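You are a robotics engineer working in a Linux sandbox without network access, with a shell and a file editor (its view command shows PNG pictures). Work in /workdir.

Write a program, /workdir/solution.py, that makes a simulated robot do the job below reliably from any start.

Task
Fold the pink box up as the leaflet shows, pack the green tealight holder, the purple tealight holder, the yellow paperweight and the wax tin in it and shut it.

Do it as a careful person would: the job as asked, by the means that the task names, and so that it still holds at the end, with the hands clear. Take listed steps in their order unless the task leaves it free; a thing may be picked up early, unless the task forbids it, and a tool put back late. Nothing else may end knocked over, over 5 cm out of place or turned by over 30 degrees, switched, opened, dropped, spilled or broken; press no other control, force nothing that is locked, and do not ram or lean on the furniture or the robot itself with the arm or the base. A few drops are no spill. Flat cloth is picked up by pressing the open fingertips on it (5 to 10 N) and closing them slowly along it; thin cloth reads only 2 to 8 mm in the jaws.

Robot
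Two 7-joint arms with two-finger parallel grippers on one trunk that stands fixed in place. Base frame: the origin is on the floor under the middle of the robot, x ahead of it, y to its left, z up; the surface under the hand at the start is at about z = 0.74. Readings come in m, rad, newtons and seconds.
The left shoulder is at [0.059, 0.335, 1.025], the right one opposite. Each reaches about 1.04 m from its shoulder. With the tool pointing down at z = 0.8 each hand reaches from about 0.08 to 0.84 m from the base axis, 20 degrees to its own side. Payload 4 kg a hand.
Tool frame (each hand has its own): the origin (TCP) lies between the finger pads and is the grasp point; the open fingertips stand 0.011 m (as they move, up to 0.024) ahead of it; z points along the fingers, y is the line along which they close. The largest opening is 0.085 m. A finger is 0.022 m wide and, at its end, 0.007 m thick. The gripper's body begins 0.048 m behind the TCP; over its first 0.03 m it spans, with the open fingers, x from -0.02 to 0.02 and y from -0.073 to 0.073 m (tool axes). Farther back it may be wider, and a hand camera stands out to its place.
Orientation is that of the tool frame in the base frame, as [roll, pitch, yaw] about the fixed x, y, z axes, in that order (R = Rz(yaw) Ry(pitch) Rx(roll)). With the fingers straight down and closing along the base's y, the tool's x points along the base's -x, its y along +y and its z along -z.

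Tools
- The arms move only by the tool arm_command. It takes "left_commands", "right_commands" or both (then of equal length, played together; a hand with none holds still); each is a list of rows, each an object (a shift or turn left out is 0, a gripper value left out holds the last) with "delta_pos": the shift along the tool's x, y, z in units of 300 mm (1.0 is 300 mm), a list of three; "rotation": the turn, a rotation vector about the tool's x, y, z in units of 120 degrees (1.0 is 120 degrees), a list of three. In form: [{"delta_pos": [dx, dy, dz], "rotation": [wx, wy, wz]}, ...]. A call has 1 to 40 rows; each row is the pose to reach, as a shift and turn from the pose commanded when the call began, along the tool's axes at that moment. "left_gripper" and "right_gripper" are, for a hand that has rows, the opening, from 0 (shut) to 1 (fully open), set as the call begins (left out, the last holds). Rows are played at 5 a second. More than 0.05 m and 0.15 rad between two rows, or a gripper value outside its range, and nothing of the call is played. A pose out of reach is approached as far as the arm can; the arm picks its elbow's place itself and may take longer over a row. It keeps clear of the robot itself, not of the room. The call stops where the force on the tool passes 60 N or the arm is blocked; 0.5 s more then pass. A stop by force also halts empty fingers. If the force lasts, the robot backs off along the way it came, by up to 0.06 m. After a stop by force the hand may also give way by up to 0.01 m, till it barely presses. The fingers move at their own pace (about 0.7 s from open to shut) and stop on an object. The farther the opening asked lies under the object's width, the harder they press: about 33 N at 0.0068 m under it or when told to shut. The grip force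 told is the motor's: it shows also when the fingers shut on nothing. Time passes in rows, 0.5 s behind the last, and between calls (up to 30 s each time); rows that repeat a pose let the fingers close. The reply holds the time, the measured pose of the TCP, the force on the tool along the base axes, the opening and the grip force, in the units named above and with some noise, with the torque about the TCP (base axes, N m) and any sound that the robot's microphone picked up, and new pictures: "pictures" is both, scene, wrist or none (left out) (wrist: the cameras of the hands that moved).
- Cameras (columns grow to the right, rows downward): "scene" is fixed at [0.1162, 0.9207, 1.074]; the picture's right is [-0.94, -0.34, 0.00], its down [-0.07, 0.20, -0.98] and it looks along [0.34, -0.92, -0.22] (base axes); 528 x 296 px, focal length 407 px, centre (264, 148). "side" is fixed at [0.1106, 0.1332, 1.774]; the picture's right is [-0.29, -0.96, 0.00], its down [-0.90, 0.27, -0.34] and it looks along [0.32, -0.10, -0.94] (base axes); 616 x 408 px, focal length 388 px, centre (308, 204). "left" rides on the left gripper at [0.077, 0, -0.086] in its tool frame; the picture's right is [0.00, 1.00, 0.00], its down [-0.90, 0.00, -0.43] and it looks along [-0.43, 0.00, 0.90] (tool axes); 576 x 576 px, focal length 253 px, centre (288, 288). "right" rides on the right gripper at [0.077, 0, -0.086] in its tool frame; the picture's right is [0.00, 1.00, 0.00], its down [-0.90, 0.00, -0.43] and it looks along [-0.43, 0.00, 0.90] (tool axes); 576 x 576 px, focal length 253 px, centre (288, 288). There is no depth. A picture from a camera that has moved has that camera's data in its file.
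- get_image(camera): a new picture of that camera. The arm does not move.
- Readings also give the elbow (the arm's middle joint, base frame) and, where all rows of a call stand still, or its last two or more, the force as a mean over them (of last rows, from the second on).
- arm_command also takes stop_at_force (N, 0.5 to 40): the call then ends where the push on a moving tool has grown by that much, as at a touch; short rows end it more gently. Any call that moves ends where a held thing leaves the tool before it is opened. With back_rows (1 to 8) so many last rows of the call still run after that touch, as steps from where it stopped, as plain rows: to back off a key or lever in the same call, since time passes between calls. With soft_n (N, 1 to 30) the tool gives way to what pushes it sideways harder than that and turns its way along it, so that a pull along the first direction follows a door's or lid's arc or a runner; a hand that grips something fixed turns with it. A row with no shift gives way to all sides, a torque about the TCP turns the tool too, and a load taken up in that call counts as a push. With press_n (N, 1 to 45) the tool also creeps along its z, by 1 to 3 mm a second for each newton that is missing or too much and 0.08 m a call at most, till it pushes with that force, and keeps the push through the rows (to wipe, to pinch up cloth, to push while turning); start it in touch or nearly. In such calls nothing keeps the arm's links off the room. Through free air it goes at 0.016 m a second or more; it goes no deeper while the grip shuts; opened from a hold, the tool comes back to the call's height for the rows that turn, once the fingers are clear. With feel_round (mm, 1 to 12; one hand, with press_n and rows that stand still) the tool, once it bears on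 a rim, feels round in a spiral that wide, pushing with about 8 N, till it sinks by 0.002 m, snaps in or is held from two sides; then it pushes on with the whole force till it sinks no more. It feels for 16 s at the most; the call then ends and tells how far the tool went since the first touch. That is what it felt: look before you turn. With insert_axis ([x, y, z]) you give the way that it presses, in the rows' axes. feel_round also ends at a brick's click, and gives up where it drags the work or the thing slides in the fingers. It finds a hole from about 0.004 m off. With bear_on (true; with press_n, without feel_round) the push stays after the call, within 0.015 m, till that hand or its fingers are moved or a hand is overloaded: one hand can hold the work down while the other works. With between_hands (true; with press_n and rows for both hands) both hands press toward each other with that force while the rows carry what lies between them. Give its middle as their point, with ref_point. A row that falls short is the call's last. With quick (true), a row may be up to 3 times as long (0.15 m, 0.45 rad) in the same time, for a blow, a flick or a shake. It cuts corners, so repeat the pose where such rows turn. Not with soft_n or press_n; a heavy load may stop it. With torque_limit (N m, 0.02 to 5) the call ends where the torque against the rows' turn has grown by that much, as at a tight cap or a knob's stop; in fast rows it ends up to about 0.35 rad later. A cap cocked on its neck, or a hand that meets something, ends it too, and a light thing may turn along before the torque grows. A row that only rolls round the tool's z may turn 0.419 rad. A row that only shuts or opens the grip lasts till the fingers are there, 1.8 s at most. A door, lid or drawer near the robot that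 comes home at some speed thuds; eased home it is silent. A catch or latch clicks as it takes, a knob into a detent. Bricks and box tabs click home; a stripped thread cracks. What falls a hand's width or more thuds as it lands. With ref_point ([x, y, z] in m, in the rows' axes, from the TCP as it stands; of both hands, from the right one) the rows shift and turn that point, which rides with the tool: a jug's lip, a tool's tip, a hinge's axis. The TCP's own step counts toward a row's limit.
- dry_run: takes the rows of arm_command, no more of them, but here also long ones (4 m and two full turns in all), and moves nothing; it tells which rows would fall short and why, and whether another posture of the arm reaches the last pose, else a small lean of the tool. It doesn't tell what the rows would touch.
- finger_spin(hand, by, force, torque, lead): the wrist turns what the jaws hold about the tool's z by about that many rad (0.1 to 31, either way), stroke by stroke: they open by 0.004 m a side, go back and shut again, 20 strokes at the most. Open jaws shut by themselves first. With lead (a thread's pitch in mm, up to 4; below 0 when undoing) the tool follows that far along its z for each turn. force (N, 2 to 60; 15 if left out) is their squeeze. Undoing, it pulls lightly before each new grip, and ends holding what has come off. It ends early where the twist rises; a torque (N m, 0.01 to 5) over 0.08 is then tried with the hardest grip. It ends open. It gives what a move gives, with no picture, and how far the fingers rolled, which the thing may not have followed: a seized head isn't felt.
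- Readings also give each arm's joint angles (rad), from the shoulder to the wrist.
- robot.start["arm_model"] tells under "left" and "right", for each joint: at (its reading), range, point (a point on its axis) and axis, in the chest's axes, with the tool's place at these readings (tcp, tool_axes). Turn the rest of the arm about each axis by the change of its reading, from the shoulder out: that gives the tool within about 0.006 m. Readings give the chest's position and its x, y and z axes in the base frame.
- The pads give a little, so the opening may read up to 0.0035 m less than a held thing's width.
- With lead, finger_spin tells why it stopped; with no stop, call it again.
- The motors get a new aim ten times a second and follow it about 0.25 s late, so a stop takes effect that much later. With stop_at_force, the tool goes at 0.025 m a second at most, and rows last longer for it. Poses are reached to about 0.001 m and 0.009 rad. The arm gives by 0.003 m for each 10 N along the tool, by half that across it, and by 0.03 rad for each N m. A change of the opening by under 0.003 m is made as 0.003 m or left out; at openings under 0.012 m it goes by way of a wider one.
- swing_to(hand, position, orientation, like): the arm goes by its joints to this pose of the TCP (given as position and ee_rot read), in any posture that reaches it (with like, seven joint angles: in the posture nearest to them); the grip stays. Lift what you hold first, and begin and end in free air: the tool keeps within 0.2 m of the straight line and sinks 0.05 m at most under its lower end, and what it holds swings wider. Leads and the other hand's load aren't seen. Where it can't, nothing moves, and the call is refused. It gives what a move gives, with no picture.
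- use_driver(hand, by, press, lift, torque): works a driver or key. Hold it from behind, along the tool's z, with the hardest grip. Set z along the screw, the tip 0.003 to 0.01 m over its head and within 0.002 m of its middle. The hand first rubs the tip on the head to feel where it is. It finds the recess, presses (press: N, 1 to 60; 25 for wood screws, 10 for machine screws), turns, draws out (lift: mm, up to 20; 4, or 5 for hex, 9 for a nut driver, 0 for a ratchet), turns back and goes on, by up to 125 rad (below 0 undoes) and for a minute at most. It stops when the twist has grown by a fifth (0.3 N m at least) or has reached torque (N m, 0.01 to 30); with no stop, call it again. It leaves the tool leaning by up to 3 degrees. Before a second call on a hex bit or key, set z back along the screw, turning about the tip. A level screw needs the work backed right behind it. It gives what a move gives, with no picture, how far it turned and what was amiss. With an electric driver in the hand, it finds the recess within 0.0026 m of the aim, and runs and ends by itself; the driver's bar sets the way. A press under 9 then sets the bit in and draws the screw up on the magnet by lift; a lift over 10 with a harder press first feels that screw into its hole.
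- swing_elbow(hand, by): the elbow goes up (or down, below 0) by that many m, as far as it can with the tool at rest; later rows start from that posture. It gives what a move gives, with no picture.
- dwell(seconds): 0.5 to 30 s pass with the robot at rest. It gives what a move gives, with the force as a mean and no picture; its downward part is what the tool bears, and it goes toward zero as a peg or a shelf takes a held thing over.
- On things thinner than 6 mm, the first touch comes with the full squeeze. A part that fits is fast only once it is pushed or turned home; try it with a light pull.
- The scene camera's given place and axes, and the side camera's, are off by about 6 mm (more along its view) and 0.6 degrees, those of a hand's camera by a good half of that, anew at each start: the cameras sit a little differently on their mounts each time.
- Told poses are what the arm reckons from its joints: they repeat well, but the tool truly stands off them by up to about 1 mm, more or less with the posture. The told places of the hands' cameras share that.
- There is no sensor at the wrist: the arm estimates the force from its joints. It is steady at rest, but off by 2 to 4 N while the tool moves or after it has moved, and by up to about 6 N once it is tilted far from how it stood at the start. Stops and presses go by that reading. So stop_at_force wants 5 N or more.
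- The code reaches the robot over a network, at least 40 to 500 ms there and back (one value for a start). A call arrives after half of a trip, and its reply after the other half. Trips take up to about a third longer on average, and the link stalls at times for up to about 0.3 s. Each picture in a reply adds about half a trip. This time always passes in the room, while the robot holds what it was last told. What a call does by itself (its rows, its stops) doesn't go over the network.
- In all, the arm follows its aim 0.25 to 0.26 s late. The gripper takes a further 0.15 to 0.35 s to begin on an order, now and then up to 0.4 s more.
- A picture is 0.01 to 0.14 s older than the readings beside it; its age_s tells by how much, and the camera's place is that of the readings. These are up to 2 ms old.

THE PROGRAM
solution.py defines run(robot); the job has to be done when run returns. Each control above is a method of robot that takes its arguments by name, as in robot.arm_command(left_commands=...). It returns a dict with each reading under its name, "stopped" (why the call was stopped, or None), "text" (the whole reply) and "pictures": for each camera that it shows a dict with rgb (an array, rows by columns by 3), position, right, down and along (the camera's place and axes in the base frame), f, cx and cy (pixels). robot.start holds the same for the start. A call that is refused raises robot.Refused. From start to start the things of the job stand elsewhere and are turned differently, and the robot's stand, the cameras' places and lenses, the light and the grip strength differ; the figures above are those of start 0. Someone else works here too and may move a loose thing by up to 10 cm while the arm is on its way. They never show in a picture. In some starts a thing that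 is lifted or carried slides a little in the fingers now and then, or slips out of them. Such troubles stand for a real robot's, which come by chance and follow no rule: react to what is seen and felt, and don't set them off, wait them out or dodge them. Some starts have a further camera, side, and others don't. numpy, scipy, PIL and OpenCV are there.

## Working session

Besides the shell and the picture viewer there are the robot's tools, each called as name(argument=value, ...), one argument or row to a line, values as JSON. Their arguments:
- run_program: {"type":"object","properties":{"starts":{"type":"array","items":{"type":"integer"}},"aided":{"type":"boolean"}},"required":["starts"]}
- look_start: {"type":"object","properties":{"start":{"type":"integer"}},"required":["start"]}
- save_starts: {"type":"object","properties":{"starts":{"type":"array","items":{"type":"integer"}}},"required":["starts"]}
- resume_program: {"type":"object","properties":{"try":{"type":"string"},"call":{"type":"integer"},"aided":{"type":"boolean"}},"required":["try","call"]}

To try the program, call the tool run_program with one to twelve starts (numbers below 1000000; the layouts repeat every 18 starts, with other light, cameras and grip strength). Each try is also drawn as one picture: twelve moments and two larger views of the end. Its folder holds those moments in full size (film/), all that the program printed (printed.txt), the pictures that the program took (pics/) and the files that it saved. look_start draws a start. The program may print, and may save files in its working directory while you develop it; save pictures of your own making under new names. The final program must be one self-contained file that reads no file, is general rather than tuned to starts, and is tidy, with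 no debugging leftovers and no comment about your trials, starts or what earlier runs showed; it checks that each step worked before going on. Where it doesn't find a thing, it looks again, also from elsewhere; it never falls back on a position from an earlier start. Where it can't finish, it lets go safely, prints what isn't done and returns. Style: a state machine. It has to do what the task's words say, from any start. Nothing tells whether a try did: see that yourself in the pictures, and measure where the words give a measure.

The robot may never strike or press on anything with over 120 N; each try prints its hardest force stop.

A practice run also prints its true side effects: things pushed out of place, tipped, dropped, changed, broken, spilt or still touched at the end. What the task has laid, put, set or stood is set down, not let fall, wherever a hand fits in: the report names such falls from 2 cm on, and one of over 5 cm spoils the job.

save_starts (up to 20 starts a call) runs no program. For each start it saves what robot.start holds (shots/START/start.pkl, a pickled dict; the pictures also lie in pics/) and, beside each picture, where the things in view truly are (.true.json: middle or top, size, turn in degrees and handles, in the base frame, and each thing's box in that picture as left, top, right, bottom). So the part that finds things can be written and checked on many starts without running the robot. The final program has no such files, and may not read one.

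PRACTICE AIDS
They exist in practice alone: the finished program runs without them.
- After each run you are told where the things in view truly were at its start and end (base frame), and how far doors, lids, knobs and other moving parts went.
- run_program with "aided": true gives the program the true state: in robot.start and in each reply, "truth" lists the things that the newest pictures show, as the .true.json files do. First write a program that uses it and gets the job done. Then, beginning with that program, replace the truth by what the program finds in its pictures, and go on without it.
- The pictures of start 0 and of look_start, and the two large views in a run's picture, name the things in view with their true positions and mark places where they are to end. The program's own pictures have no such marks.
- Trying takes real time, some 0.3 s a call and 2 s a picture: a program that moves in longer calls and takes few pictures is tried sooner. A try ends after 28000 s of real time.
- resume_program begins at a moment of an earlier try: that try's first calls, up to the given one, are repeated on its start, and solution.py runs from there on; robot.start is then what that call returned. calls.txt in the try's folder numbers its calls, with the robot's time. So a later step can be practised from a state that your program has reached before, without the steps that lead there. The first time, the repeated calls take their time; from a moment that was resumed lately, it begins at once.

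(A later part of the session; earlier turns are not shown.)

run_program(
  starts=[0,3,5,2,6],
  aided=true,
)

```text
start 0: the program ran to its end; ended at 903 s after 419 calls; force stops 0; side effects: none; picture: runs/047_start0/film.png
truly, at the start (base frame, m): pink box middle [0.583, 0.092, 0.741], turned 104.0 degrees; green tealight holder middle [0.561, 0.36, 0.751], turned -7.0 degrees; pink box inside top [0.581, 0.092, 0.743], turned 104.0 degrees; purple tealight holder middle [0.29, -0.112, 0.751], turned -128.0 degrees; yellow paperweight middle [0.519, -0.205, 0.749], turned -38.0 degrees; wax tin middle [0.362, 0.289, 0.749], turned 115.0 degrees; pink box right back ear middle [0.463, 0.176, 0.741], turned to 0.0 degrees (shut 90.0, open 0.0); pink box left lid wing middle [0.423, -0.052, 0.741], turned to 0.0 degrees (shut 90.0, open 0.0); pink box right side middle [0.556, 0.2, 0.741], turned to 0.0 degrees (shut 90.0, open 0.0); pink box left back ear middle [0.518, -0.039, 0.741], turned to 0.0 degrees (shut 90.0, open 0.0); pink box right lid wing middle [0.374, 0.142, 0.741], turned to 0.0 degrees (shut 90.0, open 0.0); pink box lid middle [0.402, 0.046, 0.741], turned to 0.0 degrees (shut 90.0, open 0.0); pink box right front ear middle [0.65, 0.224, 0.741], turned to -0.0 degrees (shut 90.0, open 0.0); pink box back wall middle [0.49, 0.068, 0.741], turned to -0.0 degrees (shut 90.0, open 0.0); pink box lid flap middle [0.318, 0.024, 0.741], turned to 0.0 degrees (shut 90.0, open 0.0); pink box left side middle [0.61, -0.016, 0.741], turned to 0.0 degrees (shut 90.0, open 0.0)
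truly, at the end (base frame, m): pink box middle [0.643, 0.199, 0.741], turned 106.0 degrees; green tealight holder middle [0.603, 0.224, 0.754], turned -68.0 degrees; pink box inside top [0.641, 0.198, 0.743], turned 106.0 degrees; purple tealight holder middle [0.661, 0.235, 0.754], turned -116.0 degrees; yellow paperweight middle [0.672, 0.166, 0.752], turned -48.0 degrees; wax tin middle [0.618, 0.155, 0.752], turned 98.0 degrees; pink box left lid wing middle [0.559, 0.084, 0.849], turned to 73.3 degrees (shut 90.0, open 0.0); pink box right lid wing middle [0.513, 0.247, 0.849], turned to 89.5 degrees (shut 90.0, open 0.0); pink box lid flap middle [0.514, 0.162, 0.913], turned to 77.0 degrees (shut 90.0, open 0.0); pink box lid middle [0.52, 0.164, 0.84], turned to 22.5 degrees (shut 90.0, open 0.0); pink box right side middle [0.619, 0.282, 0.766], turned to 89.3 degrees (shut 90.0, open 0.0); pink box right back ear middle [0.561, 0.237, 0.766], turned to 88.9 degrees (shut 90.0, open 0.0); pink box left back ear middle [0.593, 0.122, 0.767], turned to 88.0 degrees (shut 90.0, open 0.0); pink box back wall middle [0.558, 0.174, 0.76], turned to 47.4 degrees (shut 90.0, open 0.0); pink box left side middle [0.667, 0.115, 0.766], turned to 88.5 degrees (shut 90.0, open 0.0); pink box right front ear middle [0.693, 0.273, 0.766], turned to 89.6 degrees (shut 90.0, open 0.0)
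truly, parts that move: pink box right back ear turns from 90 (shut) to 0 (open) degrees: 0 at the start, -2.3 to 165.3 on the way, 88.9 at the end; pink box left lid wing turns from 90 (shut) to 0 (open) degrees: 0 at the start, 0 to 172 on the way, 73.3 at the end; pink box right side turns from 90 (shut) to 0 (open) degrees: 0 at the start, 0 to 135.8 on the way, 89.3 at the end; pink box left back ear turns from 90 (shut) to 0 (open) degrees: 0 at the start, -1.2 to 164 on the way, 88 at the end; pink box right lid wing turns from 90 (shut) to 0 (open) degrees: 0 at the start, 0 to 172 on the way, 89.5 at the end; pink box lid turns from 90 (shut) to 0 (open) degrees: 0 at the start, -0.1 to 44.1 on the way, 22.5 at the end; pink box right front ear turns from 90 (shut) to 0 (open) degrees: -0 at the start, -2.3 to 161.8 on the way, 89.6 at the end; pink box back wall turns from 90 (shut) to 0 (open) degrees: -0 at the start, -1.3 to 90.7 on the way, 47.4 at the end
0#19 1#43 2#68 3#96 4#123 5#178 6#185 7#214 8#243 9#268 10#290 11#309 12#328 13#346 14#365 15 #396 TROUBLE Ls=88 Rs=89 LF=90 RF=90 LB=88 RB=89 fw=90 top=78 in=101 bw=76 lid=34 flap=126 Lw=73 Rw=90 [0.648, 0.115, 0.741] 104.0 0 
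Could not shut the lid: the box is not seen where it should be.
stock #413 TROUBLE Ls=88 Rs=89 LF=90 RF=90 LB=88 RB=89 fw=90 top=78 in=101 bw=47 lid=22 flap=77 Lw=73 Rw=90 [0.643, 0.199, 0.741] 106.0 0 
Could not shut the lid: the lid is not seen.
Not done: shut the lid.
Ls=88 Rs=89 LF=90 RF=90 LB=88 RB=89 fw=90 top=78 in=101 bw=47 lid=22 flap=77 Lw=73 Rw=90 [0.643, 0.199, 0.741] 106.0 0 [('gre', [-16.0, 48.0, 14.0], 0), ('pur', [43.0, 42.0, 14.0], 0), ('yel', [34.0, -27.0, 12.0], 0), ('wax', [-21.0, -23.0, 12.0], 0)]

start 3: the program ran to its end; ended at 883 s after 436 calls; force stops 0; side effects: none; picture: runs/047_start3/film.png
truly, at the start (base frame, m): pink box middle [0.441, 0.016, 0.741], turned -95.0 degrees; green tealight holder middle [0.397, 0.287, 0.751], turned -60.0 degrees; pink box inside top [0.443, 0.015, 0.743], turned -95.0 degrees; purple tealight holder middle [0.4, -0.26, 0.751], turned -172.0 degrees; yellow paperweight middle [0.619, -0.171, 0.749], turned -21.0 degrees; wax tin middle [0.53, 0.224, 0.749], turned -11.0 degrees; pink box left side middle [0.452, 0.126, 0.741], turned to 0.0 degrees (shut 90.0, open 0.0); pink box left back ear middle [0.547, 0.117, 0.741], turned to 0.0 degrees (shut 90.0, open 0.0); pink box right side middle [0.431, -0.095, 0.741], turned to 0.0 degrees (shut 90.0, open 0.0); pink box left front ear middle [0.355, 0.135, 0.741], turned to -0.0 degrees (shut 90.0, open 0.0); pink box right back ear middle [0.526, -0.104, 0.741], turned to 0.0 degrees (shut 90.0, open 0.0); pink box right front ear middle [0.334, -0.086, 0.741], turned to -0.0 degrees (shut 90.0, open 0.0); pink box left lid wing middle [0.64, 0.098, 0.741], turned to 0.0 degrees (shut 90.0, open 0.0); pink box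 back wall middle [0.537, 0.007, 0.741], turned to -0.0 degrees (shut 90.0, open 0.0); pink box front wall middle [0.345, 0.024, 0.741], turned to -0.0 degrees (shut 90.0, open 0.0); pink box right lid wing middle [0.621, -0.102, 0.741], turned to 0.0 degrees (shut 90.0, open 0.0)
truly, at the end (base frame, m): pink box middle [0.364, 0.026, 0.741], turned -95.0 degrees; green tealight holder middle [0.388, -0.012, 0.754], turned -80.0 degrees; pink box inside top [0.365, 0.025, 0.743], turned -95.0 degrees; purple tealight holder middle [0.335, -0.007, 0.754], turned -162.0 degrees; yellow paperweight middle [0.345, 0.061, 0.752], turned -5.0 degrees; wax tin middle [0.397, 0.056, 0.752], turned -15.0 degrees; pink box left side middle [0.371, 0.112, 0.766], turned to 89.4 degrees (shut 90.0, open 0.0); pink box left lid wing middle [0.374, 0.108, 0.769], turned to 88.5 degrees (shut 90.0, open 0.0); pink box right lid wing middle [0.359, -0.057, 0.769], turned to 88.3 degrees (shut 90.0, open 0.0); pink box right side middle [0.356, -0.061, 0.766], turned to 89.4 degrees (shut 90.0, open 0.0); pink box right back ear middle [0.427, -0.039, 0.766], turned to 89.6 degrees (shut 90.0, open 0.0); pink box left back ear middle [0.437, 0.079, 0.766], turned to 89.6 degrees (shut 90.0, open 0.0); pink box left front ear middle [0.301, 0.089, 0.766], turned to 89.6 degrees (shut 90.0, open 0.0); pink box right front ear middle [0.29, -0.026, 0.766], turned to 89.6 degrees (shut 90.0, open 0.0); folded teal t-shirt middle [0.396, -0.495, 0.771], turned -89.0 degrees; pink box lid middle [0.369, 0.025, 0.788], turned to 92.3 degrees (shut 90.0, open 0.0)
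truly, parts that move: pink box left side turns from 90 (shut) to 0 (open) degrees: 0 at the start, 0 to 136.2 on the way, 89.4 at the end; pink box left back ear turns from 90 (shut) to 0 (open) degrees: 0 at the start, -3 to 161.1 on the way, 89.6 at the end; pink box right side turns from 90 (shut) to 0 (open) degrees: 0 at the start, 0 to 135.5 on the way, 89.4 at the end; pink box left front ear turns from 90 (shut) to 0 (open) degrees: -0 at the start, -3 to 161 on the way, 89.6 at the end; pink box right back ear turns from 90 (shut) to 0 (open) degrees: 0 at the start, -1.9 to 162.5 on the way, 89.6 at the end; pink box right front ear turns from 90 (shut) to 0 (open) degrees: -0 at the start, -1.9 to 162.5 on the way, 89.6 at the end; pink box left lid wing turns from 90 (shut) to 0 (open) degrees: 0 at the start, 0 to 170.4 on the way, 88.5 at the end; pink box back wall turns from 90 (shut) to 0 (open) degrees: -0 at the start, -1.3 to 90.5 on the way, 90.1 at the end
0#19 1#43 2#68 3#96 4#124 5#178 6#194 7#224 8#252 9#277 10#300 11#319 12#338 13 #346 TROUBLE Ls=89 Rs=89 LF=90 RF=90 LB=86 RB=89 fw=89 top=89 in=90 bw=29 flap=54 Lw=88 Rw=88 [0.368, 0.024, 0.741] -95.0 0 
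Could not pack the yellow paperweight: the yellow paperweight is not between the fingers.
stock#364 13#383 14#402 15#436 The box is folded, packed and shut.
Ls=89 Rs=89 LF=90 RF=90 LB=90 RB=90 fw=89 top=88 in=91 bw=90 lid=92 flap=88 Lw=88 Rw=88 [0.364, 0.026, 0.741] -95.0 0 [('gre', [34.0, 29.0, 14.0], 0), ('pur', [34.0, -25.0, 14.0], 0), ('yel', [-35.0, -21.0, 12.0], 0), ('wax', [-34.0, 32.0, 12.0], 0)]

start 5: the program ran to its end; ended at 756 s after 301 calls; force stops 0; side effects: none; picture: runs/047_start5/film.png
truly, at the start (base frame, m): pink box middle [0.513, 0.056, 0.741], turned -75.0 degrees; green tealight holder middle [0.431, 0.304, 0.751], turned -132.0 degrees; pink box inside top [0.515, 0.057, 0.743], turned -75.0 degrees; purple tealight holder middle [0.432, -0.241, 0.751], turned 61.0 degrees; yellow paperweight middle [0.435, -0.161, 0.749], turned -2.0 degrees; wax tin middle [0.646, 0.323, 0.749], turned -146.0 degrees; pink box right side middle [0.543, -0.051, 0.741], turned to 0.0 degrees (shut 90.0, open 0.0); pink box right front ear middle [0.449, -0.077, 0.741], turned to -0.0 degrees (shut 90.0, open 0.0); pink box right back ear middle [0.635, -0.025, 0.741], turned to 0.0 degrees (shut 90.0, open 0.0); pink box front wall middle [0.42, 0.031, 0.741], turned to -0.0 degrees (shut 90.0, open 0.0); pink box wall top middle [0.393, 0.023, 0.741], turned to -0.0 degrees (shut 90.0, open 0.0); pink box inner wall middle [0.367, 0.016, 0.741], turned to -0.0 degrees (shut 90.0, open 0.0); pink box back wall middle [0.606, 0.082, 0.741], turned to -0.0 degrees (shut 90.0, open 0.0); pink box left side middle [0.484, 0.163, 0.741], turned to 0.0 degrees (shut 90.0, open 0.0); pink box right lid wing middle [0.723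, 0.01, 0.741], turned to 0.0 degrees (shut 90.0, open 0.0); pink box left back ear middle [0.576, 0.189, 0.741], turned to 0.0 degrees (shut 90.0, open 0.0)
truly, at the end (base frame, m): pink box middle [0.507, 0.046, 0.742], turned -74.0 degrees; green tealight holder middle [0.431, 0.304, 0.751], turned -132.0 degrees; pink box inside top [0.509, 0.047, 0.743], turned -74.0 degrees; purple tealight holder middle [0.432, -0.241, 0.751], turned 61.0 degrees; yellow paperweight middle [0.435, -0.161, 0.749], turned -2.0 degrees; wax tin middle [0.646, 0.323, 0.749], turned -146.0 degrees; pink box right front ear middle [0.458, -0.028, 0.766], turned to 89.6 degrees (shut 90.0, open 0.0); pink box right side middle [0.532, -0.037, 0.766], turned to 89.1 degrees (shut 90.0, open 0.0); pink box left side middle [0.483, 0.13, 0.766], turned to 89.1 degrees (shut 90.0, open 0.0); folded teal t-shirt middle [0.496, -0.445, 0.771], turned -89.0 degrees; pink box left back ear middle [0.554, 0.122, 0.766], turned to 94.0 degrees (shut 90.0, open 0.0); pink box wall top middle [0.442, 0.027, 0.791], turned to 88.0 degrees (shut 90.0, open 0.0); folded teal t-shirt middle [0.499, -0.441, 0.75], turned -91.0 degrees; pink box front wall middle [0.438, 0.026, 0.766], turned to 89.4 degrees (shut 90.0, open 0.0); pink box inner wall middle [0.445, 0.028, 0.767], turned to 91.2 degrees (shut 90.0, open 0.0); pink box left front ear middle [0.426, 0.083, 0.766], turned to 89.6 degrees (shut 90.0, open 0.0)
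truly, parts that move: pink box right side turns from 90 (shut) to 0 (open) degrees: 0 at the start, 0 to 135.7 on the way, 89.1 at the end; pink box right front ear turns from 90 (shut) to 0 (open) degrees: -0 at the start, -2.3 to 161.7 on the way, 89.6 at the end; pink box right back ear turns from 90 (shut) to 0 (open) degrees: 0 at the start, -2.3 to 162.7 on the way, 87.9 at the end; pink box front wall turns from 90 (shut) to 0 (open) degrees: -0 at the start, -0.1 to 90.5 on the way, 89.4 at the end; pink box wall top turns from 90 (shut) to 0 (open) degrees: -0 at the start, -0 to 89.9 on the way, 88 at the end; pink box inner wall turns from 90 (shut) to 0 (open) degrees: -0 at the start, -0 to 120.8 on the way, 91.2 at the end; pink box back wall turns from 90 (shut) to 0 (open) degrees: -0 at the start, -1.9 to 0.4 on the way, -0 at the end; pink box left side turns from 90 (shut) to 0 (open) degrees: 0 at the start, 0 to 135.6 on the way, 89.1 at the end
0#19 1#43 2#68 3#96 4#124 5#179 6#186 7#215 8#244   !#255 sound:965<crimp:972<fold_panel left hand out of reach, approached as far as the arm can: row 1 (row 1: joint 4 at its end (1 is at the shoulder); short by 0.008 
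9 #255 TROUBLE Ls=89 Rs=89 LF=90 RF=90 LB=94 RB=88 fw=89 top=88 in=91 Lw=90 Rw=90 [0.515, 0.056, 0.742] -74.0 0 
Could not fold the flap: the left hand does not reach far enough.
stock#274   !#294 fold_panel:996<fold_flap:1234< left hand out of reach, approached as far as the arm can: row 9 (row 9: joint 4 at its end (1 is at the shoulder); short by 0.003 
9 #294 TROUBLE Ls=89 Rs=89 LF=90 RF=90 LB=94 RB=88 fw=89 top=88 in=91 flap=50 Lw=90 Rw=90 [0.511, 0.051, 0.742] -73.0 0 
Could not fold the flap: the left hand does not reach far enough.
  !#295 lift:324<withdraw:939<final_ru left hand out of reach, approached as far as the arm can: row 2 (row 2: joint 4 at its end (1 is at the shoulder); short by 0.029 
Not done: fold the flap; raise the back wall; pack the green tealight holder; pack the purple tealight holder; pack the yellow paperweight; pack the wax tin; shut the lid.
Ls=89 Rs=89 LF=90 RF=90 LB=94 RB=88 fw=89 top=88 in=91 flap=25 Lw=90 Rw=90 [0.507, 0.046, 0.742] -74.0 0 [('gre', [-266.0, -7.0, 11.0], 0), ('pur', [257.0, -160.0, 11.0], 0), ('yel', [181.0, -134.0, 9.0], 0), ('wax', [-223.0, 205.0, 9.0], 0)]

start 2: the program ran to its end; ended at 932 s after 417 calls; force stops 0; side effects: none; picture: runs/047_start2/film.png
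truly, at the start (base frame, m): pink box middle [0.41, -0.066, 0.741], turned -101.0 degrees; green tealight holder middle [0.596, 0.108, 0.751], turned -48.0 degrees; pink box inside top [0.412, -0.067, 0.743], turned -101.0 degrees; purple tealight holder middle [0.511, -0.382, 0.751], turned -146.0 degrees; yellow paperweight middle [0.322, -0.398, 0.749], turned -61.0 degrees; wax tin middle [0.29, 0.157, 0.749], turned 48.0 degrees; pink box right lid wing middle [0.578, -0.202, 0.741], turned to 0.0 degrees (shut 90.0, open 0.0); pink box right back ear middle [0.483, -0.194, 0.741], turned to 0.0 degrees (shut 90.0, open 0.0); pink box left back ear middle [0.526, 0.024, 0.741], turned to 0.0 degrees (shut 90.0, open 0.0); pink box left lid wing middle [0.617, -0.005, 0.741], turned to 0.0 degrees (shut 90.0, open 0.0); pink box right side middle [0.389, -0.175, 0.741], turned to 0.0 degrees (shut 90.0, open 0.0); pink box left side middle [0.432, 0.043, 0.741], turned to 0.0 degrees (shut 90.0, open 0.0); pink box lid middle [0.594, -0.103, 0.741], turned to 0.0 degrees (shut 90.0, open 0.0); pink box back wall middle [0.505, -0.085, 0.741], turned to -0.0 degrees (shut 90.0, open 0.0); pink box lid flap middle [0.679, -0.119, 0.741], turned to 0.0 degrees (shut 90.0, open 0.0); white tray middle [0.589, -0.6, 0.749], turned -90.0 degrees
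truly, at the end (base frame, m): pink box middle [0.408, -0.062, 0.741], turned -103.0 degrees; green tealight holder middle [0.428, -0.102, 0.754], turned -60.0 degrees; pink box inside top [0.41, -0.062, 0.743], turned -103.0 degrees; purple tealight holder middle [0.374, -0.091, 0.754], turned -91.0 degrees; yellow paperweight middle [0.395, -0.025, 0.752], turned -74.0 degrees; wax tin middle [0.449, -0.034, 0.752], turned 65.0 degrees; pink box left lid wing middle [0.43, 0.018, 0.773], turned to 89.2 degrees (shut 90.0, open 0.0); pink box left side middle [0.428, 0.023, 0.766], turned to 89.1 degrees (shut 90.0, open 0.0); pink box right lid wing middle [0.393, -0.142, 0.773], turned to 89.6 degrees (shut 90.0, open 0.0); pink box right side middle [0.389, -0.146, 0.766], turned to 89.1 degrees (shut 90.0, open 0.0); pink box right back ear middle [0.461, -0.135, 0.766], turned to 89.5 degrees (shut 90.0, open 0.0); pink box left front ear middle [0.355, 0.01, 0.766], turned to 89.6 degrees (shut 90.0, open 0.0); pink box left back ear middle [0.489, -0.02, 0.766], turned to 89.5 degrees (shut 90.0, open 0.0); pink box right front ear middle [0.329, -0.102, 0.766], turned to 89.6 degrees (shut 90.0, open 0.0); pink box wall top middle [0.342, -0.046, 0.791], turned to 88.4 degrees (shut 90.0, open 0.0); pink box lid middle [0.415, -0.063, 0.791], turned to 90.8 degrees (shut 90.0, open 0.0)
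truly, parts that move: pink box right lid wing turns from 90 (shut) to 0 (open) degrees: 0 at the start, 0 to 172 on the way, 89.6 at the end; pink box right back ear turns from 90 (shut) to 0 (open) degrees: 0 at the start, -2.1 to 164.9 on the way, 89.5 at the end; pink box left back ear turns from 90 (shut) to 0 (open) degrees: 0 at the start, -1.8 to 161.8 on the way, 89.5 at the end; pink box left lid wing turns from 90 (shut) to 0 (open) degrees: 0 at the start, 0 to 169.9 on the way, 89.2 at the end; pink box right side turns from 90 (shut) to 0 (open) degrees: 0 at the start, 0 to 135.7 on the way, 89.1 at the end; pink box left side turns from 90 (shut) to 0 (open) degrees: 0 at the start, 0 to 135.4 on the way, 89.1 at the end; pink box lid turns from 90 (shut) to 0 (open) degrees: 0 at the start, -0.1 to 90.8 on the way, 90.8 at the end; pink box back wall turns from 90 (shut) to 0 (open) degrees: -0 at the start, -1.4 to 90.5 on the way, 88.4 at the end
0#19 1#43 2#68 3#98 4#126 5#191 6#198 7#227 8#255 9#282 10#305 11#324 12#343 13#362 14#381 15#417 The box is folded, packed and shut.
Ls=89 Rs=89 LF=90 RF=90 LB=90 RB=90 fw=89 top=88 in=91 bw=88 lid=91 flap=89 Lw=89 Rw=90 [0.408, -0.062, 0.741] -103.0 0 [('gre', [33.0, 28.0, 14.0], 0), ('pur', [35.0, -27.0, 14.0], 0), ('yel', [-34.0, -22.0, 12.0], 0), ('wax', [-38.0, 33.0, 12.0], 0)]

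start 6: the program ran to its end; ended at 887 s after 407 calls; force stops 0; side effects: none; picture: runs/047_start6/film.png
truly, at the start (base frame, m): pink box middle [0.405, -0.029, 0.741], turned -61.0 degrees; green tealight holder middle [0.435, 0.271, 0.751], turned -18.0 degrees; pink box inside top [0.407, -0.028, 0.743], turned -61.0 degrees; purple tealight holder middle [0.412, -0.259, 0.751], turned -124.0 degrees; yellow paperweight middle [0.544, -0.21, 0.749], turned -105.0 degrees; wax tin middle [0.321, 0.171, 0.749], turned 40.0 degrees; pink box right side middle [0.459, -0.126, 0.741], turned to 0.0 degrees (shut 90.0, open 0.0); pink box left lid wing middle [0.523, 0.152, 0.741], turned to 0.0 degrees (shut 90.0, open 0.0); pink box right front ear middle [0.374, -0.173, 0.741], turned to -0.0 degrees (shut 90.0, open 0.0); pink box left back ear middle [0.435, 0.115, 0.741], turned to 0.0 degrees (shut 90.0, open 0.0); pink box right back ear middle [0.543, -0.079, 0.741], turned to 0.0 degrees (shut 90.0, open 0.0); pink box lid middle [0.569, 0.062, 0.741], turned to -0.0 degrees (shut 90.0, open 0.0); pink box lid flap middle [0.644, 0.104, 0.741], turned to 0.0 degrees (shut 90.0, open 0.0); pink box back wall middle [0.489, 0.018, 0.741], turned to -0.0 degrees (shut 90.0, open 0.0); pink box left side middle [0.351, 0.069, 0.741], turned to 0.0 degrees (shut 90.0, open 0.0); pink box front wall middle [0.321, -0.075, 0.741], turned to -0.0 degrees (shut 90.0, open 0.0)
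truly, at the end (base frame, m): pink box middle [0.4, -0.03, 0.741], turned -63.0 degrees; green tealight holder middle [0.441, -0.047, 0.754], turned -6.0 degrees; pink box inside top [0.401, -0.029, 0.743], turned -63.0 degrees; purple tealight holder middle [0.392, -0.072, 0.754], turned -98.0 degrees; yellow paperweight middle [0.362, -0.011, 0.752], turned -93.0 degrees; wax tin middle [0.415, 0.018, 0.752], turned 53.0 degrees; pink box left back ear middle [0.433, 0.054, 0.766], turned to 89.8 degrees (shut 90.0, open 0.0); pink box right side middle [0.439, -0.107, 0.766], turned to 89.3 degrees (shut 90.0, open 0.0); pink box right lid wing middle [0.439, -0.102, 0.77], turned to 88.9 degrees (shut 90.0, open 0.0); pink box right front ear middle [0.365, -0.113, 0.766], turned to 89.6 degrees (shut 90.0, open 0.0); pink box left lid wing middle [0.364, 0.044, 0.77], turned to 87.8 degrees (shut 90.0, open 0.0); pink box left side middle [0.36, 0.047, 0.766], turned to 89.3 degrees (shut 90.0, open 0.0); folded teal t-shirt middle [0.396, -0.495, 0.771], turned -89.0 degrees; folded teal t-shirt middle [0.399, -0.49, 0.75], turned -91.0 degrees; pink box wall top middle [0.339, -0.062, 0.791], turned to 87.9 degrees (shut 90.0, open 0.0); pink box back wall middle [0.463, 0.003, 0.766], turned to 90.3 degrees (shut 90.0, open 0.0)
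truly, parts that move: pink box right side turns from 90 (shut) to 0 (open) degrees: 0 at the start, 0 to 135.3 on the way, 89.3 at the end; pink box left lid wing turns from 90 (shut) to 0 (open) degrees: 0 at the start, 0 to 170.4 on the way, 87.8 at the end; pink box right front ear turns from 90 (shut) to 0 (open) degrees: -0 at the start, -1.7 to 161.5 on the way, 89.6 at the end; pink box left back ear turns from 90 (shut) to 0 (open) degrees: 0 at the start, -3.2 to 162.8 on the way, 89.8 at the end; pink box right back ear turns from 90 (shut) to 0 (open) degrees: 0 at the start, -1.7 to 161.1 on the way, 89.8 at the end; pink box lid turns from 90 (shut) to 0 (open) degrees: -0 at the start, -0.1 to 91.4 on the way, 91.4 at the end; pink box lid flap turns from 90 (shut) to 0 (open) degrees: 0 at the start, 0 to 116.7 on the way, 88.9 at the end; pink box back wall turns from 90 (shut) to 0 (open) degrees: -0 at the start, -1.4 to 90.5 on the way, 90.3 at the end
0#19 1#44 2#69 3#97 4#127 5#180 6#187 7#216 8#243 9#268 10#291 11#314 12#333 13#352 14#371 15#407 The box is folded, packed and shut.
Ls=89 Rs=89 LF=90 RF=90 LB=90 RB=90 fw=89 top=88 in=91 bw=90 lid=91 flap=89 Lw=88 Rw=89 [0.4, -0.03, 0.741] -63.0 0 [('gre', [36.0, 29.0, 14.0], 0), ('pur', [35.0, -26.0, 14.0], 0), ('yel', [-33.0, -25.0, 12.0], 0), ('wax', [-34.0, 36.0, 12.0], 0)]
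```

```bash
cd /workdir; wc -l dev/p*.py solution.py; ls runs | tail -20
```

```text
   392 dev/p1.py
    94 dev/p2a.py
   266 dev/p2b.py
   716 dev/p3.py
    20 dev/p4.py
  1605 solution.py
  3093 total
042_start7
043_start7
044_start1
044_start13
044_start7
045_start0
045_start1
045_start12
045_start7
046_start0
046_start1
046_start3
046_start4
046_start5
046_start7
047_start0
047_start2
047_start3
047_start5
047_start6
```

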